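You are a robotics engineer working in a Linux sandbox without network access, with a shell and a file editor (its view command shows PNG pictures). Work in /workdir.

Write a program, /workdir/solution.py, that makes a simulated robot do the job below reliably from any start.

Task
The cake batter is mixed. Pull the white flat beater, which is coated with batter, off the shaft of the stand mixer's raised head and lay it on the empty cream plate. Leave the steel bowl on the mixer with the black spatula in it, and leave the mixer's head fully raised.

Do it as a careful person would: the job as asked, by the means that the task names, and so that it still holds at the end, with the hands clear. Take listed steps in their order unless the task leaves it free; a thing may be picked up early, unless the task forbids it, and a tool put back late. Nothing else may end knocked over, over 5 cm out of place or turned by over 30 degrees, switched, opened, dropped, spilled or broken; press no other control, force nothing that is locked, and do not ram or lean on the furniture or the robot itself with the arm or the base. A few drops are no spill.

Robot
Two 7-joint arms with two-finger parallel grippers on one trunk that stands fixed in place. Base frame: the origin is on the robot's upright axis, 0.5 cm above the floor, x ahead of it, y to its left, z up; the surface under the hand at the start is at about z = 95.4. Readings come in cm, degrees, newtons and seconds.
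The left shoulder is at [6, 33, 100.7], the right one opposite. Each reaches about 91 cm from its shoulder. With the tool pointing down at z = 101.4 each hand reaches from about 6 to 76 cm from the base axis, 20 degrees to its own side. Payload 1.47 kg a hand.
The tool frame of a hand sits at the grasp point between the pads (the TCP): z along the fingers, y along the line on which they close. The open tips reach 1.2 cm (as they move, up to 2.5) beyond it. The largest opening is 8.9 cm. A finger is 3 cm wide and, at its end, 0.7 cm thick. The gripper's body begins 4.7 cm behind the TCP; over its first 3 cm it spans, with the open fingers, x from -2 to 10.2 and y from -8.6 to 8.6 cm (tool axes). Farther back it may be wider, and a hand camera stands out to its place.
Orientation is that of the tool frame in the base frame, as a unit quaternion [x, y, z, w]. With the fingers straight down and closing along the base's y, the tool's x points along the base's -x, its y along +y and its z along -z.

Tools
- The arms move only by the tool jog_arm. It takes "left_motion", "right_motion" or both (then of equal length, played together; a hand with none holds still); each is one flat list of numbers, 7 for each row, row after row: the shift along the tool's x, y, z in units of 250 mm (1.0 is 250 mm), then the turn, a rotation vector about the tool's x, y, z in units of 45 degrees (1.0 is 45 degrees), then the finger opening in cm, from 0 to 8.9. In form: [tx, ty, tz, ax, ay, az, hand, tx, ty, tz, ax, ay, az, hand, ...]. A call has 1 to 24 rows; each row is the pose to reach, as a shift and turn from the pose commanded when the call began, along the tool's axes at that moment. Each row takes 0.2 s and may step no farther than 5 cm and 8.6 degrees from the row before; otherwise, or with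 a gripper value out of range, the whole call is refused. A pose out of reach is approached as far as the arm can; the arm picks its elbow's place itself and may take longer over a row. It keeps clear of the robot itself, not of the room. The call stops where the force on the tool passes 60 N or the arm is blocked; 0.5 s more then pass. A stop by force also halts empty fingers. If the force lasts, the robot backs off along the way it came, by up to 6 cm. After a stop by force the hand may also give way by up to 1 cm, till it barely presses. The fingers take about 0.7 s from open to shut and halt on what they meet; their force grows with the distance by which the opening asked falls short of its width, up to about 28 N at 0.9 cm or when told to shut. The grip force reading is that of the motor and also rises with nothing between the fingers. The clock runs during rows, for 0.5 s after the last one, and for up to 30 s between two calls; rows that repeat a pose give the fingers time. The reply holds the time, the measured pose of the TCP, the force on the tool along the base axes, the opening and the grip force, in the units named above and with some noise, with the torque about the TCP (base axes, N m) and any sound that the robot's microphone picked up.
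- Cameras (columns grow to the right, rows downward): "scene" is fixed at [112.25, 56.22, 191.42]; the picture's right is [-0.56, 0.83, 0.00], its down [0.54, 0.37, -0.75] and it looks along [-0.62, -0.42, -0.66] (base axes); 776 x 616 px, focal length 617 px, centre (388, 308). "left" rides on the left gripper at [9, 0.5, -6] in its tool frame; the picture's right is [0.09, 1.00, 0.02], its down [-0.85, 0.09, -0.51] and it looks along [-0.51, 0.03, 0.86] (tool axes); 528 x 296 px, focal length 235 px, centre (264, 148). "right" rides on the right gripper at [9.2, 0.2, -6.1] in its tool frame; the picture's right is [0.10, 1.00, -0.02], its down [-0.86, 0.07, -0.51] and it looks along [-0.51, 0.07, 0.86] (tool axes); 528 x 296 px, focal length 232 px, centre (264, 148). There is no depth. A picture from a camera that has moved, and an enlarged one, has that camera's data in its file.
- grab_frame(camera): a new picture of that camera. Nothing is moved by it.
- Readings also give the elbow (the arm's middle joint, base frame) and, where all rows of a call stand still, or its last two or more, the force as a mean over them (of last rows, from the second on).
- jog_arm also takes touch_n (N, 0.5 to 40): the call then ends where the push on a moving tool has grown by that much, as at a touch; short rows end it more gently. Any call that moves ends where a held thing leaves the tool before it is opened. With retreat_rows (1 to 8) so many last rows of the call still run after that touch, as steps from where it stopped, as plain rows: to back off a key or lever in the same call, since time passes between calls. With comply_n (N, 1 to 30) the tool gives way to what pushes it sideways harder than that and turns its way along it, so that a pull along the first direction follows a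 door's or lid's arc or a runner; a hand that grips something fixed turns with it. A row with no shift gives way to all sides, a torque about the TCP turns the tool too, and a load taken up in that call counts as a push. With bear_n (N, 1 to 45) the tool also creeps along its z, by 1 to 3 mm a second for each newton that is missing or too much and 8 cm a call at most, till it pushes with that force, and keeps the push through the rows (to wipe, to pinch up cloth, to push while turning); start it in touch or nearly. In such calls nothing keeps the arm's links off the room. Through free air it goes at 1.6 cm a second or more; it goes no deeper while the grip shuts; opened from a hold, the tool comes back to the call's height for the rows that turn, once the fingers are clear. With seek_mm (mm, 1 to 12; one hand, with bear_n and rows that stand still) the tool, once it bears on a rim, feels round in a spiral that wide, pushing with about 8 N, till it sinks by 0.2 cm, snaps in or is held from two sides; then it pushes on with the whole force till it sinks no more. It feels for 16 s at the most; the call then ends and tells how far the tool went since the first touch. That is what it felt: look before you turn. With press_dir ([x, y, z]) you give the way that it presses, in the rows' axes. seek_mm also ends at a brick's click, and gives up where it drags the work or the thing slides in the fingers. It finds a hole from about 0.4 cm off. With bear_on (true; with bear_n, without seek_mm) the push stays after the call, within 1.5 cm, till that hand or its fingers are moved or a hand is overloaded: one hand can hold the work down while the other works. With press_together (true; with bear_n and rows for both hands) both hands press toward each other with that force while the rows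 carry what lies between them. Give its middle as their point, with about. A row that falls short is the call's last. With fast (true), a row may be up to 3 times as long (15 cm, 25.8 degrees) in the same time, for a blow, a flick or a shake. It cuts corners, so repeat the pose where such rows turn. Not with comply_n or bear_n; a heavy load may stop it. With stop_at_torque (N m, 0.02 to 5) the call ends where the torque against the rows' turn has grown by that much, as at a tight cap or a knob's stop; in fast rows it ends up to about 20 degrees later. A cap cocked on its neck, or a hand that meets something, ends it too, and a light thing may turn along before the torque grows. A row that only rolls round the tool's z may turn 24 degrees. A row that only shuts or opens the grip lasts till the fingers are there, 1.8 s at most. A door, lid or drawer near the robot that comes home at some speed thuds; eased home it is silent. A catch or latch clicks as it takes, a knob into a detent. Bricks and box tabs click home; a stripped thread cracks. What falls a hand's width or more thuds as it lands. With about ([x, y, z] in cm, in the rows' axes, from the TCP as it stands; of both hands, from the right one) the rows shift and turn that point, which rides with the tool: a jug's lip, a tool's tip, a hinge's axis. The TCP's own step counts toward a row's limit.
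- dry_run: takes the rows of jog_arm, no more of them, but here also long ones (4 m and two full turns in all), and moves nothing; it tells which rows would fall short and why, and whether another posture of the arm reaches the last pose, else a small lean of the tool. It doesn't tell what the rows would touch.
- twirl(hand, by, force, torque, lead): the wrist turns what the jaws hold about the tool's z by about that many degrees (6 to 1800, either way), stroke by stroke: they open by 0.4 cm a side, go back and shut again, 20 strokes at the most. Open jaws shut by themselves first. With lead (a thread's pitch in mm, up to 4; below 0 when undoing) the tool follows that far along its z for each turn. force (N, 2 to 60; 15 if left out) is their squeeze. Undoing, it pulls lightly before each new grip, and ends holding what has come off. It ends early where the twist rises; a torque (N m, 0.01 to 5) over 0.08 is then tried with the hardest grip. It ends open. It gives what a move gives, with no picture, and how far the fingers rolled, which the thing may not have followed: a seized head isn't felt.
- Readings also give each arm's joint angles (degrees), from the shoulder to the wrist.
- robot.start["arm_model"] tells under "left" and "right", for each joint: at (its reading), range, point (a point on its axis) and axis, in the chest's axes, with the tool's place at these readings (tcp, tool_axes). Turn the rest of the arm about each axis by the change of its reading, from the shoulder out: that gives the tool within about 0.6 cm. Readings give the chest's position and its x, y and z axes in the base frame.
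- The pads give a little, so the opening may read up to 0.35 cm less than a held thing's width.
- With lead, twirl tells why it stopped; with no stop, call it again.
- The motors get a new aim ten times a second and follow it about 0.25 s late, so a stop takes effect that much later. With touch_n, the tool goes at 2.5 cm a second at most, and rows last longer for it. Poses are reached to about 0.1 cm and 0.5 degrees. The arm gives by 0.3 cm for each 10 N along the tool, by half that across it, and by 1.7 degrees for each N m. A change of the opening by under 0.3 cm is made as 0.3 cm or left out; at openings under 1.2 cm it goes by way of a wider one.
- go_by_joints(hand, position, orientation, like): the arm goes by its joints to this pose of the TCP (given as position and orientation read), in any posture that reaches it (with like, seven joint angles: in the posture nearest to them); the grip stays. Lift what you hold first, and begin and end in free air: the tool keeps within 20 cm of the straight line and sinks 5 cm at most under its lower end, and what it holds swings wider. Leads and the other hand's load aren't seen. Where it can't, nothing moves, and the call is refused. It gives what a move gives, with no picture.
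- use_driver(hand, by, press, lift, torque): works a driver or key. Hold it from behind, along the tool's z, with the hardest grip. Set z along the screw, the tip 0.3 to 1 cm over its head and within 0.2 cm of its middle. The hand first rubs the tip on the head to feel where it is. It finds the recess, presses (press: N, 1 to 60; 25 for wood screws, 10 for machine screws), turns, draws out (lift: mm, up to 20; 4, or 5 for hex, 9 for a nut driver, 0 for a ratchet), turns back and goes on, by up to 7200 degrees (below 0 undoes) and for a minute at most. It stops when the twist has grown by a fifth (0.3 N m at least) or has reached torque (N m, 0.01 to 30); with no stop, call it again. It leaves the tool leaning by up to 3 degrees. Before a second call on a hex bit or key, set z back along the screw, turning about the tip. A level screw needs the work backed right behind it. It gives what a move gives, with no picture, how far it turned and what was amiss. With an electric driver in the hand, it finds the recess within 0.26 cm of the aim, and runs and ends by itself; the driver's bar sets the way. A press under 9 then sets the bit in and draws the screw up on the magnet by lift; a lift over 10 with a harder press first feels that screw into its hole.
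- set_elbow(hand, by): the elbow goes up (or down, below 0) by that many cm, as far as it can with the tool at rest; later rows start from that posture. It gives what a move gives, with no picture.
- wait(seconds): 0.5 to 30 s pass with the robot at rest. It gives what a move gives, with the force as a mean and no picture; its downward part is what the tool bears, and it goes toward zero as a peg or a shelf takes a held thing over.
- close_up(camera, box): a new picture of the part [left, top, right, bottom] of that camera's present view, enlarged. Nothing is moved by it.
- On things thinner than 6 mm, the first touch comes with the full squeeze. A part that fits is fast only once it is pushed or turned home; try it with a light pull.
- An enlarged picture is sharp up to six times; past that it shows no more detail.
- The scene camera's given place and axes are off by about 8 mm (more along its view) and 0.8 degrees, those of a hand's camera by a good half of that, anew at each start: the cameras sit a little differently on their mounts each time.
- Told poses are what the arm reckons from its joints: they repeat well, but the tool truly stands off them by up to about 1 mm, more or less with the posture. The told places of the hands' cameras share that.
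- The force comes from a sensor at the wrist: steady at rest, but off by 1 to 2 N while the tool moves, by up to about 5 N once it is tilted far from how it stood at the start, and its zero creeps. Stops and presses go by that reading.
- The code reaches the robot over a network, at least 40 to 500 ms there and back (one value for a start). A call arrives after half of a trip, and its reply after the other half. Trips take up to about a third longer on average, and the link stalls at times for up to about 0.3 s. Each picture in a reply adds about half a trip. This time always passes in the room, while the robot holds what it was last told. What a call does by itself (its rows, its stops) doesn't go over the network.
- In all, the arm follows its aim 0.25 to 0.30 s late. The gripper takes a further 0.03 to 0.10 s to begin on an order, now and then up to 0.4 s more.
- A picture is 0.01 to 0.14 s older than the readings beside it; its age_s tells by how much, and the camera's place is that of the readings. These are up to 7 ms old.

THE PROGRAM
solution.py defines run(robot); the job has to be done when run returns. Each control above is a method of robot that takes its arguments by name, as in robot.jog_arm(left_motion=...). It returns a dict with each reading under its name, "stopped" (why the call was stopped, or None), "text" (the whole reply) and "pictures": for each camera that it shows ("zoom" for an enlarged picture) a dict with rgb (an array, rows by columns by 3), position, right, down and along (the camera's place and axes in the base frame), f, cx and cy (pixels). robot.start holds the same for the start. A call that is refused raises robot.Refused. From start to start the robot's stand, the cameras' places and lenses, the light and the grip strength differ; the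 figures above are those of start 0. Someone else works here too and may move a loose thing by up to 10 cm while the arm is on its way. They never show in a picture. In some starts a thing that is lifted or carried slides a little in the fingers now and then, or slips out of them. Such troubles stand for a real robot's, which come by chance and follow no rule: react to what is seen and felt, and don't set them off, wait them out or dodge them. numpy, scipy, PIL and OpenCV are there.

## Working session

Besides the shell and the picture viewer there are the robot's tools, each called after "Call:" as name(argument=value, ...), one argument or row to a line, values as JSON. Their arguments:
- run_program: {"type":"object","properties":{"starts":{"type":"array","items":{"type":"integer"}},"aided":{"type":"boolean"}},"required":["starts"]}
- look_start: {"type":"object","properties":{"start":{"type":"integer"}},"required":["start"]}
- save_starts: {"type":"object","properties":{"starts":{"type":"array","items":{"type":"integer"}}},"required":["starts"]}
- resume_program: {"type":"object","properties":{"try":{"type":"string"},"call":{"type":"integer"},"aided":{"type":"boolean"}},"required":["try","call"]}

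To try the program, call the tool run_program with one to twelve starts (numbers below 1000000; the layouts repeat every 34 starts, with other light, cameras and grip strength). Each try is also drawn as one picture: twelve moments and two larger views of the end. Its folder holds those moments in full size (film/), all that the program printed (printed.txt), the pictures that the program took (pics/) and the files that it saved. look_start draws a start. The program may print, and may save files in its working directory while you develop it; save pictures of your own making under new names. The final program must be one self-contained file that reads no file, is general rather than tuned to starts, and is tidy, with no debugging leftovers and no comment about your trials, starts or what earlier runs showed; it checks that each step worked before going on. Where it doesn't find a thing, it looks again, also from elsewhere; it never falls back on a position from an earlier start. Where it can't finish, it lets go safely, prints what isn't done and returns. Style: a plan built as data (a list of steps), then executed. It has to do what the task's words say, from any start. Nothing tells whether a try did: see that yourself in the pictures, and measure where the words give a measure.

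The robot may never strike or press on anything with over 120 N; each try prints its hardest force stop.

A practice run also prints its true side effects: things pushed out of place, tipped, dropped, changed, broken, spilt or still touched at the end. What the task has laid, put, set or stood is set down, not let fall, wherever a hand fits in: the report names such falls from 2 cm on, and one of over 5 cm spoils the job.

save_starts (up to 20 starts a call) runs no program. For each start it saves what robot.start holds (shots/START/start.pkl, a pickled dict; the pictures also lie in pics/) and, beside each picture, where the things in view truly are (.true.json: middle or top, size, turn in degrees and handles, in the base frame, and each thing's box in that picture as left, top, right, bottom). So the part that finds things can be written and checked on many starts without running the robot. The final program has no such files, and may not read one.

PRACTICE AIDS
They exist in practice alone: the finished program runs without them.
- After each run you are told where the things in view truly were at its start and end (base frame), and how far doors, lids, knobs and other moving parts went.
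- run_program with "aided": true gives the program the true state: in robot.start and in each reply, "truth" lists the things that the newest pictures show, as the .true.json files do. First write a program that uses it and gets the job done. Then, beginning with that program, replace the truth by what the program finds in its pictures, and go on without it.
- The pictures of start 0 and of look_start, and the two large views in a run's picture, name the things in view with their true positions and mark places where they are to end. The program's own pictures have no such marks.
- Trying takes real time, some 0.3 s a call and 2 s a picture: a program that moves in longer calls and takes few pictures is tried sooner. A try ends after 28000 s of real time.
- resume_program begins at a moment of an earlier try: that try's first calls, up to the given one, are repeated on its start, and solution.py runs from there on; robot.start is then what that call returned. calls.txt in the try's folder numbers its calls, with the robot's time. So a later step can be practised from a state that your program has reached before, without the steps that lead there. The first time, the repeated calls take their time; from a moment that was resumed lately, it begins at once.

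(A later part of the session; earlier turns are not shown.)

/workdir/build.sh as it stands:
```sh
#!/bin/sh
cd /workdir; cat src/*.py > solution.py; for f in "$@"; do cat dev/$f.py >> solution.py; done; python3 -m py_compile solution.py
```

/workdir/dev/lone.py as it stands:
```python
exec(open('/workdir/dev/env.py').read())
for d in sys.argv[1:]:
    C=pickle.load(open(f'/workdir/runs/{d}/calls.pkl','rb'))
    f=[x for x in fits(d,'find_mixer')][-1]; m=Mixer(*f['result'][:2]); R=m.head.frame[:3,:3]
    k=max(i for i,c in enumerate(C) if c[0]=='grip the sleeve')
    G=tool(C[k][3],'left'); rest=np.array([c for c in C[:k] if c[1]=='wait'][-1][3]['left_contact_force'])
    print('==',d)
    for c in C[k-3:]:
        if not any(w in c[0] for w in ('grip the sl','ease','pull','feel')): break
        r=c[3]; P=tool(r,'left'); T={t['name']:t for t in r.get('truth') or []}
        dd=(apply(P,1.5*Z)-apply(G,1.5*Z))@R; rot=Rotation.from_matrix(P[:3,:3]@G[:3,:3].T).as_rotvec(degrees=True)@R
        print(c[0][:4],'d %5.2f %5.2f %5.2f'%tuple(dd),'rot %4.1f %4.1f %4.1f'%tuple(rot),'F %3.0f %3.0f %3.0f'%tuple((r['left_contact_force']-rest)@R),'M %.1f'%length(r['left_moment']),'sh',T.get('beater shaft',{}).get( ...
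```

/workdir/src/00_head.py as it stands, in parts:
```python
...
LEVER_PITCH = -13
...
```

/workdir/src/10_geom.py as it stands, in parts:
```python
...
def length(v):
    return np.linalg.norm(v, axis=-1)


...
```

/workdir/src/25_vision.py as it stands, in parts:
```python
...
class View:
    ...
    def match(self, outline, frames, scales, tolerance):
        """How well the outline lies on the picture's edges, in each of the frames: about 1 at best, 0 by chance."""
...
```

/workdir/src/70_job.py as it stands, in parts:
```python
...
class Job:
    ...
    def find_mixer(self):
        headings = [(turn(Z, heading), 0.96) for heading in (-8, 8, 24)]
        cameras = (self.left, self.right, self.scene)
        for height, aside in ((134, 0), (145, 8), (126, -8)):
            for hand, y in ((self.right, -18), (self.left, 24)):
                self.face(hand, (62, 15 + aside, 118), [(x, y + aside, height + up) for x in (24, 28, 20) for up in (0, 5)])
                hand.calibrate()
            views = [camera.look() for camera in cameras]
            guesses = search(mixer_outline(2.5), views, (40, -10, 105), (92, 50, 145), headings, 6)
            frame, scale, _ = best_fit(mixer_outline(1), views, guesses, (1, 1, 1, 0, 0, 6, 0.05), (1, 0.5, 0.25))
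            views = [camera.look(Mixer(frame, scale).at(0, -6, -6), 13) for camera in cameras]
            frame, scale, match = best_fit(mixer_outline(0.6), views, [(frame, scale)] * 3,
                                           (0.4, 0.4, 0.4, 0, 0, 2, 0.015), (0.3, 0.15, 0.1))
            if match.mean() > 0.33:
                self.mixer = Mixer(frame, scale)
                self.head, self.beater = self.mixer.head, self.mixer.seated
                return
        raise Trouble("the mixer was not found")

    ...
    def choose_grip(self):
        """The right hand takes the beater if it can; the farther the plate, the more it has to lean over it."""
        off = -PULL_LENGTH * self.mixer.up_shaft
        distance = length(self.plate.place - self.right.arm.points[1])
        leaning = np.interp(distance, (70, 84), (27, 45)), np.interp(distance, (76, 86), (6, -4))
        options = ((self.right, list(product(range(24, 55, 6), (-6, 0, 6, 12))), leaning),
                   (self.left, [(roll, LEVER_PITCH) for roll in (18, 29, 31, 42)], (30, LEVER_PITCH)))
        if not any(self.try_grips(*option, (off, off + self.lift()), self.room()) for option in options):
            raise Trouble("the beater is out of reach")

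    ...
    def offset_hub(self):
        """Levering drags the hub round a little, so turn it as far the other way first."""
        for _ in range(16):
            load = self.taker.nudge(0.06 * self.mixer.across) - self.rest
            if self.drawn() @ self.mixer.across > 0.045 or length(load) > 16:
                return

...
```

```bash
cd /workdir && for s in 580 648 682 614; do echo $(grep -A1 "STEP choose a grip t" runs/046_start$s/dev_log.txt | grep -o "(.*)" ); done; python3 dev/lone.py 046_start580 046_start648 | awk 'NR%2==0 || /==|POP/' | cut -c1-75
```

```text
(18, -13)
(18, -13)
(31, -13)
(29, -13)
== 046_start580
feel d  0.01 -1.43  0.09 rot -0.0 -0.0  0.1 F   0  -0  -0 M 0.0 sh 0.0 
feel d -0.01 -0.02  0.12 rot -0.1 -0.2 -0.0 F  -0  -0   0 M 0.1 sh 0.0 
ease d -0.00 -0.00 -0.00 rot  0.1 -0.0  0.0 F  -2   2  -1 M 0.2 sh -0.1 
ease d  0.01 -0.00 -0.00 rot  0.1 -0.0  0.0 F  -4   1  -1 M 0.2 sh -0.1 
ease d  0.01  0.00 -0.00 rot  0.1  0.1  0.0 F  -8   1  -1 M 0.2 sh -0.3 
ease d  0.02  0.00  0.00 rot  0.2  0.2 -0.1 F -12   2  -1 M 0.3 sh -0.7 
ease d  0.04  0.00  0.01 rot  0.1  0.1 -0.1 F -16   2  -1 M 0.3 sh -1.6 
ease d  0.07 -0.01 -0.01 rot  0.1  0.3 -0.1 F -18   2  -1 M 0.4 sh -2.9 
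ease d  0.06 -0.02 -0.01 rot  0.4 -0.1 -1.1 F  -2   4  -3 M 0.2 sh -3.1 
ease d  0.06 -0.05 -0.01 rot  0.4 -0.1 -2.7 F  -1   6  -2 M 0.3 sh -2.6 
ease d  0.06 -0.12 -0.02 rot  0.8 -0.2 -4.6 F  -0   7   0 M 0.2 sh -1.9 
ease d  0.06 -0.15 -0.03 rot  1.1 -0.1 -5.7 F  -1   6  -1 M 0.6 sh -1.7 
ease d  0.06 -0.19 -0.02 rot  1.6 -0.2 -6.8 F  -0   7  -0 M 0.7 sh -1.1 
ease d  0.04 -0.26 -0.01 rot  2.0 -0.3 -8.2 F  -1   6  -1 M 1.1 sh 0.4 
ease d  0.02 -0.36  0.01 rot  2.5 -0.4 -9.9 F  -0   6  -0 M 1.3 sh 2.7 
ease d  0.01 -0.47  0.02 rot  2.8 -0.3 -11.4 F  -0   7  -0 M 1.2 sh 4.0 
ease d -0.05 -0.60 -0.00 rot  2.9 -0.1 -13.3 F  -0   7  -0 M 1.2 sh 6.0 
ease d -0.15 -1.69 -0.08 rot  2.7 -0.1 -16.6 F  -2  -1   0 M 0.2 sh 8.2 POP
pull d -0.11 -1.88 -0.28 rot  2.5  0.1 -16.7 F -17  -6   4 M 1.8 sh 8.2 
== 046_start648
feel d  0.02  0.14 -0.01 rot  0.1  0.0  0.1 F  -0  -1  -0 M 0.1 sh 0.0 
grip d  0.00  0.00  0.00 rot  0.0  0.0  0.0 F  -0  -0   1 M 0.1 sh -0.2 
ease d  0.00  0.00 -0.00 rot  0.0  0.0  0.1 F  -3  -0   0 M 0.1 sh -0.3 
ease d  0.00  0.00 -0.00 rot  0.0  0.1  0.1 F  -6  -0   1 M 0.2 sh -0.4 
ease d  0.01  0.00 -0.00 rot  0.0  0.1  0.1 F  -9  -0   0 M 0.1 sh -0.6 
ease d  0.01 -0.01  0.00 rot  0.1  0.2  0.1 F -12  -0   0 M 0.1 sh -0.9 
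ease d  0.02 -0.01 -0.00 rot  0.2  0.3  0.2 F -15   0   0 M 0.1 sh -1.2 
ease d  0.02 -0.01  0.00 rot  0.1  0.3 -0.4 F  -5   2   0 M 0.2 sh -1.4 
ease d  0.00 -0.03 -0.00 rot  0.3  0.4 -1.4 F  -1   6   1 M 0.3 sh -0.6 
ease d -0.01 -0.06 -0.00 rot  0.5  0.4 -3.0 F  -1   6   1 M 0.5 sh -0.0 
ease d -0.01 -0.09 -0.01 rot  0.8  0.5 -4.2 F  -0   7   1 M 0.6 sh 0.2 
ease d -0.00 -0.16 -0.00 rot  1.3  0.6 -5.7 F  -0   7   1 M 0.7 sh 1.6 
ease d  0.02 -0.24  0.00 rot  1.6  0.3 -7.5 F   3   7   1 M 1.0 sh 2.4 
ease d  0.02 -0.29  0.00 rot  2.1  0.1 -8.7 F  -1   6  -1 M 1.4 sh 3.3 
ease d  0.01 -0.34 -0.00 rot  2.3  0.4 -9.7 F   3   7   1 M 1.6 sh 5.5 
ease d -0.02 -0.61  0.01 rot  2.3  0.3 -13.3 F  -1   6  -1 M 0.8 sh 7.5 
ease d -0.04 -0.68  0.01 rot  2.7  0.3 -14.4 F  -2   7  -0 M 0.9 sh 8.7 
ease d -0.16 -1.75  0.15 rot  2.3  0.5 -16.8 F  -1   0   0 M 0.1 sh 9.0 POP
pull d -0.15 -1.86  0.19 rot  2.3  0.3 -16.9 F  -1   0  -0 M 0.2 sh 9.0 
```

```bash
cd /workdir && python3 - <<'E'
def sub(p,a,b,cnt=1):
    s=open(p).read(); assert s.count(a)>=1,(p,a); open(p,'w').write(s.replace(a,b))
sub('src/70_job.py','''                   (self.left, [(roll, LEVER_PITCH) for roll in (18, 29, 31, 42)], (30, LEVER_PITCH)))''',
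'''                   (self.left, list(product(range(28, 34), (LEVER_PITCH,))), (30, LEVER_PITCH)),
                   (self.left, list(product(range(12, 49, 6), (LEVER_PITCH,))), (30, LEVER_PITCH)))''')
sub('src/70_job.py','> 0.045 or length(load) > 16','> 0.03 or length(load) > 15')
sub('src/70_job.py','for height, aside in ((134, 0), (145, 8), (126, -8)):','for height, aside, least in ((134, 0, 0.46), (145, 8, 0.42), (126, -8, 0.36)):')
sub('src/70_job.py','(92, 50, 145), headings, 6)','(92, 50, 145), headings, 14)')
sub('src/70_job.py','if match.mean() > 0.33:','if match.mean() > least:')
E
./build.sh wrap; for d in runs/0{39,40,41,45,46}*; do grep "FIT find_mixer" $d/dev_log.txt | tail -1 | sed -E 's/.*find_mixer \[([^]]*)\].*/\1/' ; done | awk '{printf "%.2f\n",($1+$2+$3)/3}' | sort | head -8 | tr '\n' ' '; echo; for d in runs/0{39,40,41,45,46}*; do grep -B1 "FIT align" $d/dev_log.txt | sed -E 's/.*(plate|align) \[([^]]*)\].*/\2/' | tr '\n' ' '; echo; done | awk '{m=$1+$2+$3-($1>$2?($1>$3?$1:$3):($2>$3?$2:$3))-($1<$2?($1<$3?$1:$3):($2<$3?$2:$3)); print m, $0}' | sort | head -6; grep -c "FIT spot_plate" runs/04[156]*/dev_log.txt | cut -d: -f2 | tr '\n' ' '
```

```text
0.49 0.52 0.54 0.54 0.54 0.55 0.56 0.56 
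0.8 0.5  0.8  0.97 0.78 
0.81 0.81 0.52 0.98 0.77 
0.84 0.7  0.92 0.84 0.74 
0.84 0.83 0.93 0.84 0.59 
0.84 0.84 0.82 0.97 0.75 
0.86 0.38 0.86 0.97 0.79 
4 4 5 4 4 4 4 6 4 5 6 4 4 4 4 4 5 4 4 5 4 4 4 25 
```

Call:
run_program(
  starts=[580,648,716,478,750,784],
  aided=true,
)

```text
start 580: the program ran to its end; ended at 209 s after 129 calls; force stops 0; side effects: none; picture: runs/047_start580/film.png
truly, at the start (base frame, cm): flat beater middle [76.1, 27.4, 126.0], turned 50.0 degrees; cream side plate middle [80.6, -9.0, 98.3], turned 51.0 degrees; vanilla bottle cap middle [54.9, -62.6, 114.7], turned 176.0 degrees; vanilla bottle middle [54.9, -62.6, 105.6], turned 176.0 degrees; wire whisk middle [66.1, -33.9, 98.8], turned 114.0 degrees
truly, at the end (base frame, cm): flat beater middle [80.9, -9.2, 98.6], turned -58.0 degrees; cream side plate middle [80.6, -9.0, 98.3], turned 50.0 degrees; rubber spatula middle [73.4, 19.6, 113.5], turned -109.0 degrees; plastic chopping board middle [72.7, -14.5, 96.7], turned 85.0 degrees; vanilla bottle cap middle [54.9, -62.6, 114.7], turned 176.0 degrees; steel mixing bowl middle [76.1, 26.0, 108.6], turned 84.0 degrees; wire whisk middle [66.1, -33.9, 98.8], turned 114.0 degrees; beater shaft middle [76.0, 34.3, 130.5], turned to -6.3 degrees (shut 0.0, open 360.0); mixer gear hub middle [75.9, 35.3, 133.0], turned to -2.6 degrees (shut 0.0, open 360.0); vanilla bottle middle [54.9, -62.6, 105.6], turned 176.0 degrees
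truly, parts that move: mixer gear hub turns from 0 (shut) to 360 (open) degrees: 0 at the start, -3.1 to 0 on the way, -2.6 at the end; mixer head turns from 0 (shut) to 57 (open) degrees: 57 at the start, 56.8 to 57 on the way, 57 at the end; beater shaft turns from 0 (shut) to 360 (open) degrees: 0 at the start, -7.3 to 0 on the way, -6.3 at the end; mixer speed dial turns from 0 (shut) to 180 (open) degrees: 0 at the start, 0 to 0 on the way, 0 at the end
done: the beater lies on the plate

start 648: the program ran to its end; ended at 173 s after 122 calls; force stops 0; side effects: none; picture: runs/047_start648/film.png
truly, at the start (base frame, cm): flat beater middle [76.1, 27.4, 126.0], turned 50.0 degrees; cream side plate middle [80.6, -9.0, 98.3], turned 51.0 degrees; vanilla bottle cap middle [54.9, -62.6, 114.7], turned 176.0 degrees; vanilla bottle middle [54.9, -62.6, 105.6], turned 176.0 degrees; wire whisk middle [66.1, -33.9, 98.8], turned 114.0 degrees
truly, at the end (base frame, cm): flat beater middle [80.7, -9.2, 98.6], turned -60.0 degrees; cream side plate middle [80.4, -9.0, 98.3], turned 48.0 degrees; rubber spatula middle [73.4, 19.6, 113.5], turned -109.0 degrees; plastic chopping board middle [72.7, -14.5, 96.7], turned 85.0 degrees; wire whisk middle [66.1, -33.9, 98.8], turned 114.0 degrees; steel mixing bowl middle [76.1, 26.0, 108.6], turned 84.0 degrees; beater shaft middle [75.9, 34.3, 130.5], turned to -3.5 degrees (shut 0.0, open 360.0); mixer gear hub middle [75.9, 35.3, 133.0], turned to -1.4 degrees (shut 0.0, open 360.0)
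truly, parts that move: mixer gear hub turns from 0 (shut) to 360 (open) degrees: 0 at the start, -1.8 to 0 on the way, -1.4 at the end; beater shaft turns from 0 (shut) to 360 (open) degrees: 0 at the start, -4.2 to 0 on the way, -3.5 at the end; mixer head turns from 0 (shut) to 57 (open) degrees: 57 at the start, 56.8 to 57 on the way, 57 at the end; mixer speed dial turns from 0 (shut) to 180 (open) degrees: 0 at the start, 0 to 0 on the way, 0 at the end
done: the beater lies on the plate

start 716: the program ran to its end; ended at 219 s after 128 calls; force stops 0; side effects: none; picture: runs/047_start716/film.png
truly, at the start (base frame, cm): flat beater middle [76.1, 27.4, 126.0], turned 50.0 degrees; cream side plate middle [80.6, -9.0, 98.3], turned 51.0 degrees; vanilla bottle cap middle [54.9, -62.6, 114.7], turned 176.0 degrees; vanilla bottle middle [54.9, -62.6, 105.6], turned 176.0 degrees; wire whisk middle [66.1, -33.9, 98.8], turned 114.0 degrees
truly, at the end (base frame, cm): flat beater middle [80.7, -9.3, 98.6], turned -57.0 degrees; cream side plate middle [80.5, -9.2, 98.3], turned 51.0 degrees; rubber spatula middle [73.4, 19.6, 113.5], turned -109.0 degrees; plastic chopping board middle [72.7, -14.5, 96.7], turned 85.0 degrees; vanilla bottle cap middle [54.9, -62.6, 114.7], turned 176.0 degrees; wire whisk middle [66.1, -33.9, 98.8], turned 114.0 degrees; steel mixing bowl middle [76.1, 26.0, 108.6], turned 84.0 degrees; mixer gear hub middle [75.9, 35.3, 133.0], turned to 2.2 degrees (shut 0.0, open 360.0); vanilla bottle middle [54.9, -62.6, 105.6], turned 176.0 degrees
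truly, parts that move: mixer gear hub turns from 0 (shut) to 360 (open) degrees: 0 at the start, -1 to 2.2 on the way, 2.2 at the end; beater shaft turns from 0 (shut) to 360 (open) degrees: 0 at the start, -2.4 to 5.4 on the way, 5.4 at the end; mixer head turns from 0 (shut) to 57 (open) degrees: 57 at the start, 56.8 to 57 on the way, 57 at the end
done: the beater lies on the plate

start 478: the program ran to its end; ended at 178 s after 131 calls; force stops 0; side effects: none; picture: runs/047_start478/film.png
truly, at the start (base frame, cm): flat beater middle [76.1, 27.4, 126.0], turned 50.0 degrees; cream side plate middle [80.6, -9.0, 98.3], turned 51.0 degrees; vanilla bottle cap middle [54.9, -62.6, 114.7], turned 176.0 degrees; vanilla bottle middle [54.9, -62.6, 105.6], turned 176.0 degrees; wire whisk middle [66.1, -33.9, 98.8], turned 114.0 degrees
truly, at the end (base frame, cm): flat beater middle [80.9, -9.7, 98.8], turned -57.0 degrees; cream side plate middle [80.5, -9.0, 98.3], turned 49.0 degrees; plastic chopping board middle [72.7, -14.5, 96.7], turned 85.0 degrees; rubber spatula middle [73.4, 19.6, 113.5], turned -109.0 degrees; steel mixing bowl middle [76.1, 26.0, 108.6], turned 84.0 degrees; vanilla bottle cap middle [54.9, -62.6, 114.7], turned 176.0 degrees; wire whisk middle [66.1, -33.9, 98.8], turned 114.0 degrees; mixer gear hub middle [75.9, 35.3, 133.0], turned to -0.3 degrees (shut 0.0, open 360.0); vanilla bottle middle [54.9, -62.6, 105.6], turned 176.0 degrees
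truly, parts that move: mixer gear hub turns from 0 (shut) to 360 (open) degrees: 0 at the start, -0.8 to 0.4 on the way, -0.3 at the end; mixer head turns from 0 (shut) to 57 (open) degrees: 57 at the start, 56.8 to 57 on the way, 57 at the end; beater shaft turns from 0 (shut) to 360 (open) degrees: 0 at the start, -2 to 0.9 on the way, -0.6 at the end; mixer speed dial turns from 0 (shut) to 180 (open) degrees: 0 at the start, 0 to 0 on the way, 0 at the end
done: the beater lies on the plate

start 750: the program ran to its end; ended at 168 s after 127 calls; force stops 0; side effects: none; picture: runs/047_start750/film.png
truly, at the start (base frame, cm): flat beater middle [76.1, 27.4, 126.0], turned 50.0 degrees; cream side plate middle [80.6, -9.0, 98.3], turned 51.0 degrees; vanilla bottle cap middle [54.9, -62.6, 114.7], turned 176.0 degrees; vanilla bottle middle [54.9, -62.6, 105.6], turned 176.0 degrees; wire whisk middle [66.1, -33.9, 98.8], turned 114.0 degrees
truly, at the end (base frame, cm): flat beater middle [80.6, -9.2, 98.6], turned -57.0 degrees; cream side plate middle [80.5, -9.1, 98.3], turned 48.0 degrees; rubber spatula middle [73.4, 19.6, 113.5], turned -109.0 degrees; plastic chopping board middle [72.7, -14.5, 96.7], turned 85.0 degrees; wire whisk middle [66.1, -33.9, 98.8], turned 114.0 degrees; steel mixing bowl middle [76.1, 26.0, 108.6], turned 84.0 degrees; beater shaft middle [76.0, 34.3, 130.5], turned to -4.6 degrees (shut 0.0, open 360.0); mixer gear hub middle [75.9, 35.3, 133.0], turned to -1.9 degrees (shut 0.0, open 360.0)
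truly, parts that move: mixer gear hub turns from 0 (shut) to 360 (open) degrees: 0 at the start, -2.2 to 0.3 on the way, -1.9 at the end; beater shaft turns from 0 (shut) to 360 (open) degrees: 0 at the start, -5.2 to 0.7 on the way, -4.6 at the end; mixer head turns from 0 (shut) to 57 (open) degrees: 57 at the start, 56.8 to 57 on the way, 57 at the end; mixer speed dial turns from 0 (shut) to 180 (open) degrees: 0 at the start, 0 to 0 on the way, 0 at the end
done: the beater lies on the plate

start 784: the program ran to its end; ended at 207 s after 140 calls; force stops 0; side effects: none; picture: runs/047_start784/film.png
truly, at the start (base frame, cm): flat beater middle [76.1, 27.4, 126.0], turned 50.0 degrees; cream side plate middle [80.6, -9.0, 98.3], turned 51.0 degrees; vanilla bottle cap middle [54.9, -62.6, 114.7], turned 176.0 degrees; vanilla bottle middle [54.9, -62.6, 105.6], turned 176.0 degrees; wire whisk middle [66.1, -33.9, 98.8], turned 114.0 degrees
truly, at the end (base frame, cm): flat beater middle [80.9, -9.9, 98.8], turned -76.0 degrees; cream side plate middle [80.6, -9.0, 98.3], turned 51.0 degrees; vanilla bottle cap middle [54.9, -62.6, 114.7], turned 176.0 degrees; rubber spatula middle [73.4, 19.6, 113.5], turned -109.0 degrees; wire whisk middle [66.1, -33.9, 98.8], turned 114.0 degrees; plastic chopping board middle [72.7, -14.5, 96.7], turned 85.0 degrees; vanilla bottle middle [54.9, -62.6, 105.6], turned 176.0 degrees; steel mixing bowl middle [76.1, 26.0, 108.6], turned 84.0 degrees; beater shaft middle [75.9, 34.3, 130.5], turned to 0.0 degrees (shut 0.0, open 360.0); mixer gear hub middle [75.9, 35.3, 133.0], turned to 0.0 degrees (shut 0.0, open 360.0)
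truly, parts that move: mixer gear hub turns from 0 (shut) to 360 (open) degrees: 0 at the start, -0.8 to 0.2 on the way, 0 at the end; mixer head turns from 0 (shut) to 57 (open) degrees: 57 at the start, 56.7 to 57 on the way, 57 at the end; beater shaft turns from 0 (shut) to 360 (open) degrees: 0 at the start, -2 to 0.4 on the way, 0 at the end; mixer speed dial turns from 0 (shut) to 180 (open) degrees: 0 at the start, 0 to 0 on the way, 0 at the end
done: the beater lies on the plate
```

```bash
cd /workdir && cat build.sh && wc -l src/*.py && ./build.sh && python -m pyflakes solution.py; awk 'length>120' solution.py | wc -l
```

```text
#!/bin/sh
cd /workdir; cat src/*.py > solution.py; for f in "$@"; do cat dev/$f.py >> solution.py; done; python3 -m py_compile solution.py
   41 src/00_head.py
   55 src/10_geom.py
   67 src/20_shapes.py
  127 src/25_vision.py
   73 src/30_arm.py
  135 src/40_plan.py
   97 src/50_things.py
  185 src/60_robot.py
  518 src/70_job.py
 1298 total
22
python3.13: No module named pyflakes
```

```bash
cd /workdir && cat src/00_head.py src/10_geom.py src/20_shapes.py
```

```text
"""Pull the flat beater off the stand mixer and lay it on the plate.

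Things are found by fitting line drawings of them to the edges in the pictures. The mixer's head would sink under the
pull, so one hand steadies it while the other pulls; a hand that has to work alone braces its fingers against the
mixer's hub as it pulls. Lengths are in cm, angles in degrees, forces in N.
"""

from collections import namedtuple
from contextlib import suppress
from enum import Enum
from functools import cache
from itertools import product

import cv2
import numpy as np
from scipy import ndimage
from scipy.sparse.csgraph import dijkstra
from scipy.spatial.transform import Rotation

FULL_OPENING = 8.9
APPROACH_OPENING = 4.2
GRIP_AHEAD = 1.0  # from the TCP to the middle of the pads
GRIP_BELOW_MOUTH = 1.6
PULL_LENGTH = 3.0
STEADY_FORCE = 18
STEADIED_PULL = 45
LONE_PULL = 7.5  # what the raised head bears by itself
LEVER_PITCH = -13
SIDE_FORCE = {"left": 0, "right": 3.8}  # across the head while pulling: the arm then springs straight off the shaft
ARM_STIFFNESS = 28
HOVER = 9
SIZE_RANGE = (0.78, 1.2)  # of the things against their drawings
ATTEMPTS = 8

LINK_RADII = (6.5, 7, 6, 6, 6.5, 6.5, 6, 5.5, 5, 4.5, 5, 5.5, 5.5, 5.5)
JOINT_WEIGHTS = np.array([0.6, 1.0, 0.5, 0.7, 0.3, 0.5, 0.25])
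STRAIGHT_ELBOW = 35
TONE_MIX = np.float32([[0.33, 0.8, 0.8], [0.33, 0.8, -0.8], [0.33, -1.6, 0]])
RANDOM = np.random.default_rng(0)


# ---------------------------------------------------------------- geometry

X, Y, Z = np.eye(3)


def unit(v):
    v = np.asarray(v, float)
    return v / np.maximum(np.linalg.norm(v, axis=-1, keepdims=True), 1e-9)


def length(v):
    return np.linalg.norm(v, axis=-1)


def turn(axis, degrees):
    return Rotation.from_rotvec(np.multiply.outer(np.radians(degrees), axis)).as_matrix()


def pose(axes=np.eye(3), place=(0, 0, 0)):
    """A 4 x 4 rigid transform, or a stack of them."""
    axes = np.asarray(axes, float)
    frame = np.zeros(axes.shape[:-2] + (4, 4))
    frame[..., :3, :3], frame[..., :3, 3], frame[..., 3, 3] = axes, place, 1
    return frame


def pivot(point, rotation):
    return pose(rotation, point - rotation @ point)


def tool_axes(z, toward_camera):
    y = unit(np.cross(z, toward_camera))
    return np.c_[np.cross(y, z), y, z]


def shifted(frame, by):
    return pose(frame[..., :3, :3], frame[..., :3, 3] + by)


def backed(frame, by):
    """The tool's pose drawn back along its fingers."""
    return shifted(frame, -by * frame[..., :3, 2])


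def apply(frame, points):
    points = np.asarray(points, float)
    if points.ndim == 1:
        return frame[..., :3, :3] @ points + frame[..., :3, 3]
    return points @ np.swapaxes(frame[..., :3, :3], -1, -2) + frame[..., None, :3, 3]


def span(a, b, count):
    return np.linspace(np.asarray(a, float), np.asarray(b, float), count)


# ---------------------------------------------------------------- drawings of the things, in cm

def resampled(corners, spacing):
    """Evenly spaced points along a line through the corners, and its direction at each."""
    corners = np.array(corners, float)
    run = np.r_[0, np.cumsum(length(np.diff(corners, axis=0)))]
    marks = np.linspace(0, run[-1], max(2, round(run[-1] / spacing)) + 1)
    ends, middles = (np.transpose([np.interp(at, run, c) for c in corners.T])
                     for at in (marks, (marks[1:] + marks[:-1]) / 2))
    return middles, unit(np.diff(ends, axis=0))


def edge(corners, spacing, radius=0.0, away_from=(0, 0, 0)):
    """Outline rows (point, direction, outward, radius) for a sharp edge, or for one side of a round bar."""
    points, directions = resampled(corners, spacing)
    return np.float32(np.c_[points, directions, points - away_from, np.full(len(points), radius)])


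def bar(corners, spacing, radius):
    """Outline rows for both sides of a round bar."""
    return np.vstack([edge(corners, spacing, side * radius, (31, 17, 23)) for side in (-1, 1)])


def hoop(centre, radius, first, second, start=0, end=360):
    angles = np.radians(np.linspace(start, end, 61))[:, None]
    return centre + radius * (np.cos(angles) * first + np.sin(angles) * second)


def moved(frame, outline):
    rows = outline[:, :9].reshape(-1, 3, 3) @ frame[:3, :3].T
    rows[:, 0] += frame[:3, 3]
    return np.float32(np.c_[rows.reshape(-1, 9), outline[:, 9]])


def blade(*corners):
    return [(0, up, side) for side, up in corners]


BLADE_RIM = blade((-6.9, -5.6), (-7.05, -7), (-6.75, -8.75), (-6, -10.45), (-4.85, -12.15), (-3.15, -13.6), (-1.6, -14.35),
                  (0, -14.55), (1.6, -14.3), (3.15, -13.55), (4.75, -12.2), (5.9, -10.45), (6.7, -8.55), (7, -7), (6.85, -5.9))
SHOULDERS = blade((6.65, -5.4), (6, -4.7), (4.95, -4.3), (1.05, -3.8), (-1.05, -3.8), (-4.95, -4.3), (-6, -4.75))
PLATE_RADIUS = 10.4
RAISED_HEAD = pose(turn(X, 33))
SEATED_BEATER = RAISED_HEAD @ pose(turn(Y, -26))
FINGER = np.array([(-1.45, 4.45, -1.2), (-1.45, 4.45, 1.2), (1.45, 4.45, 1.2), (1.45, 5.15, 1.25), (1.45, 5.35, -1.8)])

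FINGERS_OUTLINE = np.vstack([edge(FINGER[k:k + 2] * (1, side, 1), spacing)
                             for side in (-1, 1) for k, spacing in enumerate((0.3, 0.25, 0.12, 0.3))])


def beater_outline(spacing):
    return np.vstack([
        edge(BLADE_RIM, spacing, 0.53, (0, -8, 0)), edge(BLADE_RIM[-3:], spacing, -0.53, (0, -8, 0)),
        bar(SHOULDERS[:4], spacing, 0.35), bar(SHOULDERS[4:], spacing, 0.35),
        bar(blade((0, 0), (0, -2.75)), spacing * 0.7, 1), bar(blade((0, -4.35), (0, -5.8)), spacing, 0.42),
        bar(blade((1.5, -8.55), (4.2, -10.25)), spacing, 0.6), edge(blade((-0.95, 0.15), (0.95, 0.15)), spacing * 0.7),
        edge(blade((-4.45, -7.75), (-2.1, -8.15), (-0.75, -7.7)), spacing)])


def mixer_outline(spacing):
    return np.vstack([moved(SEATED_BEATER, beater_outline(spacing)), edge(hoop((0, -7.7, -12.2), 11, X, Y), 1.6 * spacing)])


def plate_outline(spacing):
    return edge(hoop((0, 0, 0), PLATE_RADIUS, X, Y), spacing)
```

```bash
cd /workdir && cat src/25_vision.py src/30_arm.py src/40_plan.py
```

```text
# ---------------------------------------------------------------- seeing

class View:
    """A picture with its camera. Slack is how far (cm) what it shows may lie off by the camera's own error."""

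    def __init__(self, picture, slack, correction=np.eye(4)):
        self.rgb, self.slack = picture["rgb"], slack
        self.f, self.centre = picture["f"], np.array([picture["cx"], picture["cy"]])
        axes = np.c_[picture["right"], picture["down"], picture["along"]]
        self.frame = correction @ pose(axes, picture["position"])
        self.fields = {}

    def project(self, points):
        local = apply(np.linalg.inv(self.frame), points)
        return self.centre + self.f * local[..., :2] / np.maximum(local[..., 2:], 1)

    def edges(self, blur):
        """Each pixel's edge direction as a vector at twice its angle, about 1 long on a clear edge."""
        level = int(round(2 * np.log2(max(blur, 0.7))))
        if level not in self.fields:
            blur = 2 ** (level / 2)
            fine = max(0.8, 0.35 * blur)
            tones = np.log(self.rgb.astype(np.float32) + 25) @ TONE_MIX
            tones = cv2.GaussianBlur(tones, (0, 0), fine)
            dx, dy = (cv2.Sobel(tones, -1, *order) / 8 for order in ((1, 0), (0, 1)))
            tensor = np.stack([(dx * dx - dy * dy).sum(2), (2 * dx * dy).sum(2), (dx * dx + dy * dy).sum(2)], 2)
            near = cv2.GaussianBlur(tensor, (0, 0), blur)
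            wide = cv2.GaussianBlur(tensor[..., 2], (0, 0), 2 * blur + 1)
            floor = 0.02 ** 2 / (fine * blur)
            self.fields[level] = near[..., :2] / np.sqrt((near[..., 2] + floor) * (2 * wide + floor))[..., None]
        return self.fields[level]

    def sample(self, field, local):
        """A field's values where points of the camera's frame appear."""
        depth = np.where(local[..., 2:] > 1, local[..., 2:], 1e-3)
        where = np.clip(self.centre - 0.5 + self.f * local[..., :2] / depth, -9, 9999).astype(np.float32)
        return cv2.remap(field, where, None, cv2.INTER_LINEAR)

    def match(self, outline, frames, scales, tolerance):
        """How well the outline lies on the picture's edges, in each of the frames: about 1 at best, 0 by chance."""
        local = (np.linalg.inv(self.frame) @ frames).astype(np.float32)
        field = self.edges(tolerance * self.f / max(np.median(length(local[:, :3, 3])), 5))
        axes = local[:, :3, :3].transpose(0, 2, 1)
        scales = np.reshape(scales, (-1, 1, 1)).astype(np.float32)
        points = scales * (outline[:, :3] @ axes) + local[:, None, :3, 3]
        normals = np.cross(points, outline[:, 3:6] @ axes)
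        normals /= length(normals)[..., None] + 1e-6
        side = np.sign(np.sum(normals * (outline[:, 6:9] @ axes), -1, keepdims=True))
        found = self.sample(field, points + side * scales * outline[:, 9:] * normals)
        a, b = normals[..., 0], normals[..., 1]
        return np.mean((found[..., 0] * (a * a - b * b) + found[..., 1] * 2 * a * b) / (a * a + b * b + 1e-6), 1)

    def trace(self, body):
        """An outline, in the base frame, of the clear edges that the picture shows on a body."""
        rows, columns = np.nonzero(length(self.edges(1)) > 0.8)
        rays = unit(np.c_[np.c_[columns, rows] + 0.5 - self.centre, np.full(len(rows), self.f)]) @ self.frame[:3, :3].T
        points = np.tile(self.frame[:3, 3], (len(rays), 1))
        for _ in range(20):
            points += np.minimum(body(points), 50)[:, None] * rays
        angles = np.arctan2(*self.edges(1)[rows, columns, ::-1].T) / 2
        directions = np.c_[-np.sin(angles), np.cos(angles)] @ self.frame[:3, :2].T
        return np.float32(np.c_[points, directions, rays, np.zeros(len(rays))])[body(points) < 0.1]


def climb(score, guess, spread, tolerances):
    """The parameters near a guess that score best, by sampling ever closer round the best samples."""
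    mean, shape = np.array(guess, float), np.diag(np.square(spread))
    for tolerance in tolerances:
        for _ in range(8):
            samples = RANDOM.multivariate_normal(mean, shape, 30 * len(mean), method="eigh")
            best = samples[np.argsort(-score(samples, tolerance))[:len(samples) // 6]]
            shape = 0.35 * shape + 0.65 * (best - mean).T @ (best - mean) / len(best)
            mean = best.mean(0)
        shape *= 3
    return mean


def fit(outline, views, frame, scale, spread, tolerances, about=None):
    """Fit an outline to the views; gives its frame, its scale and its match in each view.

    Spread is the doubt about the guess: shifts along and turns about some axes (its own if none), and scale.
    """
    free, about = np.flatnonzero(spread), frame if about is None else about
    within = np.linalg.inv(about) @ frame

    def placed(samples):
        change = np.zeros((len(samples), 7))
        change[:, free] = samples[:, :len(free)]
        motion = pose(Rotation.from_rotvec(change[:, 3:6], degrees=True).as_matrix(), change[:, :3])
        return about @ motion @ within, np.clip(scale + change[:, 6], *SIZE_RANGE)

    def matches(samples, tolerance):
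        frames, scales = placed(samples)
        errors = samples[:, len(free):].reshape(len(samples), -1, 2)
        return np.array([view.match(outline, shifted(frames, view.slack * errors[:, k] @ view.frame[:3, :2].T), scales, tolerance)
                         for k, view in enumerate(views)])

    def score(samples, tolerance):
        return matches(samples, tolerance).sum(0) - 0.015 * np.sum(samples[:, len(free):] ** 2, 1)

    spread = np.r_[np.take(spread, free), np.full(2 * len(views), 0.7)]
    best = climb(score, np.zeros(len(spread)), spread, tolerances)[None]
    frames, scales = placed(best)
    return frames[0], scales[0], matches(best, tolerances[-1])[:, 0]


def best_fit(outline, views, guesses, spread, tolerances, about=None):
    fits = [fit(outline, views, frame, scale, spread, tolerances, about) for frame, scale in guesses]
    return max(fits, key=lambda found: found[2].sum())


def search(outline, views, low, high, variants, count=4, step=1.5):
    """The likeliest frames and scales of an outline in a region, out of some (axes, scale) variants."""
    grid = np.stack(np.meshgrid(*(np.arange(a, b + step, step) for a, b in zip(low, high)), indexing="ij"), -1)
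    parts = np.array_split(grid.reshape(-1, 3), grid.size // 6000 + 1)
    totals = np.zeros((len(variants),) + grid.shape[:3])
    for total, (axes, scale) in zip(totals, variants):
        for view in views:
            found = [view.match(outline, pose(np.tile(axes, (len(part), 1, 1)), part), scale, 0.4 * step) for part in parts]
            total += ndimage.maximum_filter(np.concatenate(found).reshape(total.shape), 1 + 2 * round(view.slack / step))
    best = totals.max(0)
    peaks = np.argwhere(best == ndimage.maximum_filter(best, 5))
    peaks = [tuple(peak) for peak in peaks[np.argsort(-best[tuple(peaks.T)])[:count]]]
    chosen = [variants[np.argmax(totals[(slice(None),) + peak])] for peak in peaks]
    return [(pose(axes, grid[peak]), scale) for peak, (axes, scale) in zip(peaks, chosen)]


# ---------------------------------------------------------------- arms

def gripper_balls(opening):
    """Balls (x, y, z, radius) that cover a gripper and its camera, in the tool frame."""
    half, ahead = opening / 2, 1.3 * (1 - (opening / FULL_OPENING) ** 2)
    balls = [(0, 0, -27, 5.2), (0, 0, -22, 4.8), (0, 0, -17, 4.2), (0, 0, -13, 4.2), (-4.7, 0, -10.3, 2.3),
             (5, 0, -10.5, 1.2), (7.5, 0, -9, 1.2), (9.8, 0, -7.2, 2.1)]
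    for side in (-1, 1):
        balls += [(0, 4 * side, -16, 1.8), (0, 2 * side, -10, 3.4), (0, 2.6 * side, -7, 2.6),
                  (0, side * (0.75 * half + 3.6), ahead - 6.4, 1.7), (0, side * (half + 1.3), ahead - 3.2, 1.5)]
        balls += [(x, side * (half + 0.4), ahead + z, 0.7) for x in (-0.8, 0.8) for z in (0.5, -1.2)]
    return np.array(balls, float)


class Arm:
    """Kinematics of one arm, for many postures at once."""

    def __init__(self, start, hand):
        model = start["arm_model"][hand]
        chest = pose(np.transpose(start["chest axes"]), start["chest position"])
        self.zero = np.array(model["at"])
        self.low, self.high = np.transpose(model["range"]) + [[4], [-4]]
        self.points = apply(chest, model["point"])
        self.axes = unit(model["axis"] @ chest[:3, :3].T)
        self.tool = chest @ pose(Rotation.from_matrix(np.transpose(model["tool_axes"])).as_matrix(), model["tcp"])

    def forward(self, joints):
        """Tool poses, and a point on each joint's axis and its direction."""
        frame, points, axes = pose(np.tile(np.eye(3), (len(joints), 1, 1))), [], []
        for point, axis, angle in zip(self.points, self.axes, (joints - self.zero).T):
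            points.append(apply(frame, point))
            axes.append(frame[:, :3, :3] @ axis)
            rotation = turn(axis, angle)
            frame = frame @ pose(rotation, point - rotation @ point)
        return frame @ self.tool, np.stack(points, 1), np.stack(axes, 1)

    def solve(self, targets, seeds, rounds=50):
        """Postures near the seeds for the target poses, and which of them get there."""
        joints = np.array(seeds, float)
        targets = np.broadcast_to(targets, (len(joints), 4, 4))
        todo = np.arange(len(joints))
        for _ in range(rounds):
            if not len(todo):
                break
            tool, points, axes = self.forward(joints[todo])
            twist = Rotation.from_matrix(targets[todo, :3, :3] @ tool[:, :3, :3].transpose(0, 2, 1)).as_rotvec()
            miss = np.c_[targets[todo, :3, 3] - tool[:, :3, 3], 20 * twist]
            size = length(miss)
            miss *= np.minimum(1, 10 / np.maximum(size, 1e-9))[:, None]
            slope = np.concatenate([np.cross(axes, tool[:, None, :3, 3] - points), 20 * axes], 2)
            for _ in range(2):
                step = (slope @ np.linalg.solve(slope.transpose(0, 2, 1) @ slope + np.eye(6), miss[..., None]))[..., 0]
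                slope[((joints[todo] <= self.low) & (step < 0)) | ((joints[todo] >= self.high) & (step > 0))] = 0
            step *= np.minimum(1, 0.4 / np.maximum(np.abs(step).max(1), 1e-9))[:, None]
            joints[todo] = np.clip(joints[todo] + np.degrees(step), self.low, self.high)
            todo = todo[size > 0.03]
        return joints, ~np.isin(np.arange(len(joints)), todo)

    def random_postures(self, count):
        return RANDOM.uniform(self.low, self.high, (count, 7)) * [0.6, 0.7, 0.6, 0.8, 1, 0.8, 1] + [0, 0, 0, 20, 0, 0, 0]

    def balls(self, joints, carried):
        """Centres and radii of balls that cover the arm and what its tool frame carries."""
        tool, points, axes = self.forward(joints)
        shoulder, upper, elbow, wrist = (points[:, i] for i in (1, 2, 3, 5))
        forearm = axes[:, 4] * np.sign(np.sum(axes[:, 4] * (wrist - elbow), 1))[:, None]
        centres = [shoulder + k * (upper - shoulder) for k in (0, 0.3, 0.6, 0.85)] + [elbow]
        centres += [shoulder + 6 * axes[:, 1], elbow - 6 * axes[:, 3], wrist - 29 * forearm - 4 * axes[:, 3]]
        centres += [wrist - k * forearm for k in (28, 21, 14, 7, 0)] + [wrist + 5 * axes[:, 5]]
        centres = np.concatenate([np.stack(centres, 1), apply(tool, carried[:, :3])], 1)
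        return centres, np.r_[LINK_RADII, carried[:, 3]]


# ---------------------------------------------------------------- free space

def box(frame, low, high, rounding=0.0):
    """Signed distance to a box with rounded edges."""
    inverse, middle, half = np.linalg.inv(frame), np.add(low, high) / 2, np.subtract(high, low) / 2

    def distance(points):
        out = np.abs(apply(inverse, points) - middle) - (half - rounding)
        return length(np.maximum(out, 0)) + np.minimum(out.max(-1), 0) - rounding
    return distance


def rod(a, b, radius):
    """Signed distance to a rod with round ends."""
    a, along = np.asarray(a, float), np.subtract(b, a)
    return lambda p: length(p - a - np.clip((p - a) @ along / (along @ along), 0, 1)[..., None] * along) - radius


def drum(a, b, radius):
    """Signed distance to a cylinder with flat ends."""
    middle, axis, half = np.add(a, b) / 2, unit(np.subtract(b, a)), length(np.subtract(b, a)) / 2

    def distance(points):
        along = (points - middle) @ axis
        out = np.stack([length(points - middle - along[..., None] * axis) - radius, np.abs(along) - half], -1)
        return length(np.maximum(out, 0)) + np.minimum(out.max(-1), 0)
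    return distance


def cluster(centres, radii):
    """Signed distance to a set of balls."""
    def distance(points):
        squares = np.sum(points ** 2, -1)[..., None] - 2 * points @ centres.T + np.sum(centres ** 2, -1)
        return (np.sqrt(np.maximum(squares, 0)) - radii).min(-1)
    return distance


def gap(obstacles, centres, radii):
    return np.min([(distance(centres) - radii).min(-1) for distance in obstacles], 0)


TRUNK = [rod((-9, 0, 74), (-9, 0, 150), 4.5), rod((-8, -5, 153), (-8, 5, 153), 9),
         box(pose(), (-16, -45, 60), (16, 45, 78))]


class Space:
    """The postures that one arm can take among some obstacles, and ways between them."""

    def __init__(self, arm, carried, obstacles):
        self.arm, self.carried, self.obstacles = arm, carried, obstacles + TRUNK

    def clearance(self, joints):
        centres, radii = self.arm.balls(np.atleast_2d(joints), self.carried)
        hand = len(LINK_RADII)
        foot = rod(centres[0, 0], centres[0, 0] - 27 * Z, 7)(centres[:, hand - 2:]) - radii[hand - 2:]
        own = length(centres[:, hand:, None] - centres[:, None, :8]) - radii[hand:, None] - radii[:8]
        return np.min([gap(self.obstacles, centres, radii), foot.min(1), own.min((1, 2))], 0)

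    def is_open(self, a, b, margin):
        """Whether the straight way keeps the margin, which may shrink toward a tight end."""
        count = int(np.abs(b - a).sum() / 3) + 3
        room = self.clearance(span(a, b, count))
        ramp = 0.15 * np.arange(count)
        return np.all(room > np.minimum(margin, np.minimum(room[0] + ramp, room[-1] + ramp[::-1]) - 0.3))

    def choose(self, routes, costs, near, margin, tries=24):
        """The best of several routes of tool poses: its index and its postures, or None.

        A route begins with its hardest pose, and the arm must get from each pose to the next without turning over.
        """
        routes = np.asarray(routes)
        index = np.repeat(np.arange(len(routes)), tries)
        seeds = self.arm.random_postures(len(index))
        seeds[::tries] = near
        chain, room = seeds[:, None], np.full(len(index), 8.0)
        for k in range(routes.shape[1]):
            joints, good = self.arm.solve(routes[index, k], chain[:, -1])
            good &= (joints[:, 3] > STRAIGHT_ELBOW) & ((np.abs(joints - chain[:, -1]).max(1) < 60) | (k == 0))
            if good.any():
                room[good] = np.minimum(room[good], self.clearance(joints[good]))
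                good &= room > margin
            if not good.any():
                return None
            index, room, chain = index[good], room[good], np.concatenate([chain, joints[:, None]], 1)[good]
        elbow_height = self.arm.forward(chain[:, 1])[1][:, 3, 2]
        total = np.broadcast_to(costs, len(routes))[index] + self.strain(chain[:, 1:], near).max(1) - 4 * elbow_height
        best = np.argmin(total + 150 / (room - margin + 0.5))
        return index[best], chain[best, 1:]

    def strain(self, joints, near):
        """How awkward postures are: far from a given one, stretched, or close to the joints' limits."""
        to_limit = np.minimum(joints - self.arm.low, self.arm.high - joints)
        cramp = np.maximum(25 - to_limit, 0).sum(-1) + np.maximum(STRAIGHT_ELBOW + 25 - joints[..., 3], 0)
        return 0.5 * np.abs(joints - near) @ JOINT_WEIGHTS + 3 * cramp

    def way(self, start, goal, margin):
        """Postures that lead from start to goal by straight joint moves, or None."""
        way = [start, goal]
        if not self.is_open(start, goal, margin):
            for scatter in (45, 25, 12):
                way = way and self.shortest_near(way, scatter, margin)
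        return way

    def shortest_near(self, way, scatter, margin):
        """The shortest free way between the ends of a given one, on a map of random postures round it."""
        along = resampled(way, 2)[0]
        vias = RANDOM.choice(along, 900) + RANDOM.normal(size=(900, 7)) * RANDOM.uniform(4, scatter, (900, 1))
        vias = np.clip(vias, self.arm.low, self.arm.high)
        nodes = np.vstack([way[0], *way[:0:-1], vias[self.clearance(vias) > margin][:3 * scatter]])
        places = self.arm.forward(nodes)[0][:, :3, 3]
        costs = length(places[:, None] - places) + 0.3 * np.abs(nodes[:, None] - nodes) @ JOINT_WEIGHTS + 5
        is_open = cache(lambda a, b: self.is_open(nodes[a], nodes[b], margin))
        for _ in range(500):
            onward = dijkstra(costs, indices=1, return_predecessors=True)[1]
            if onward[0] < 0:
                break
            route = [0]
            while route[-1] != 1:
                route.append(onward[route[-1]])
            blocked = [leg for leg in zip(route, route[1:]) if not is_open(*leg)]
            if not blocked:
                return list(nodes[route])
            for a, b in blocked:
                costs[a, b] = costs[b, a] = np.inf
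        return way if len(way) > 2 else None

    def hops(self, a, b, longest):
        """A straight joint move, cut into pieces in which the tool goes nearly straight too."""
        track = self.arm.forward(span(a, b, 13))[0][:, :3, 3]
        sinks = min(track[0, 2], track[-1, 2]) - track[:, 2].min()
        if np.abs(b - a).max() < 30 and sinks < 2 and length(np.diff(track, axis=0)).sum() < longest:
            return [b]
        return self.hops(a, (a + b) / 2, longest) + self.hops((a + b) / 2, b, longest)
```

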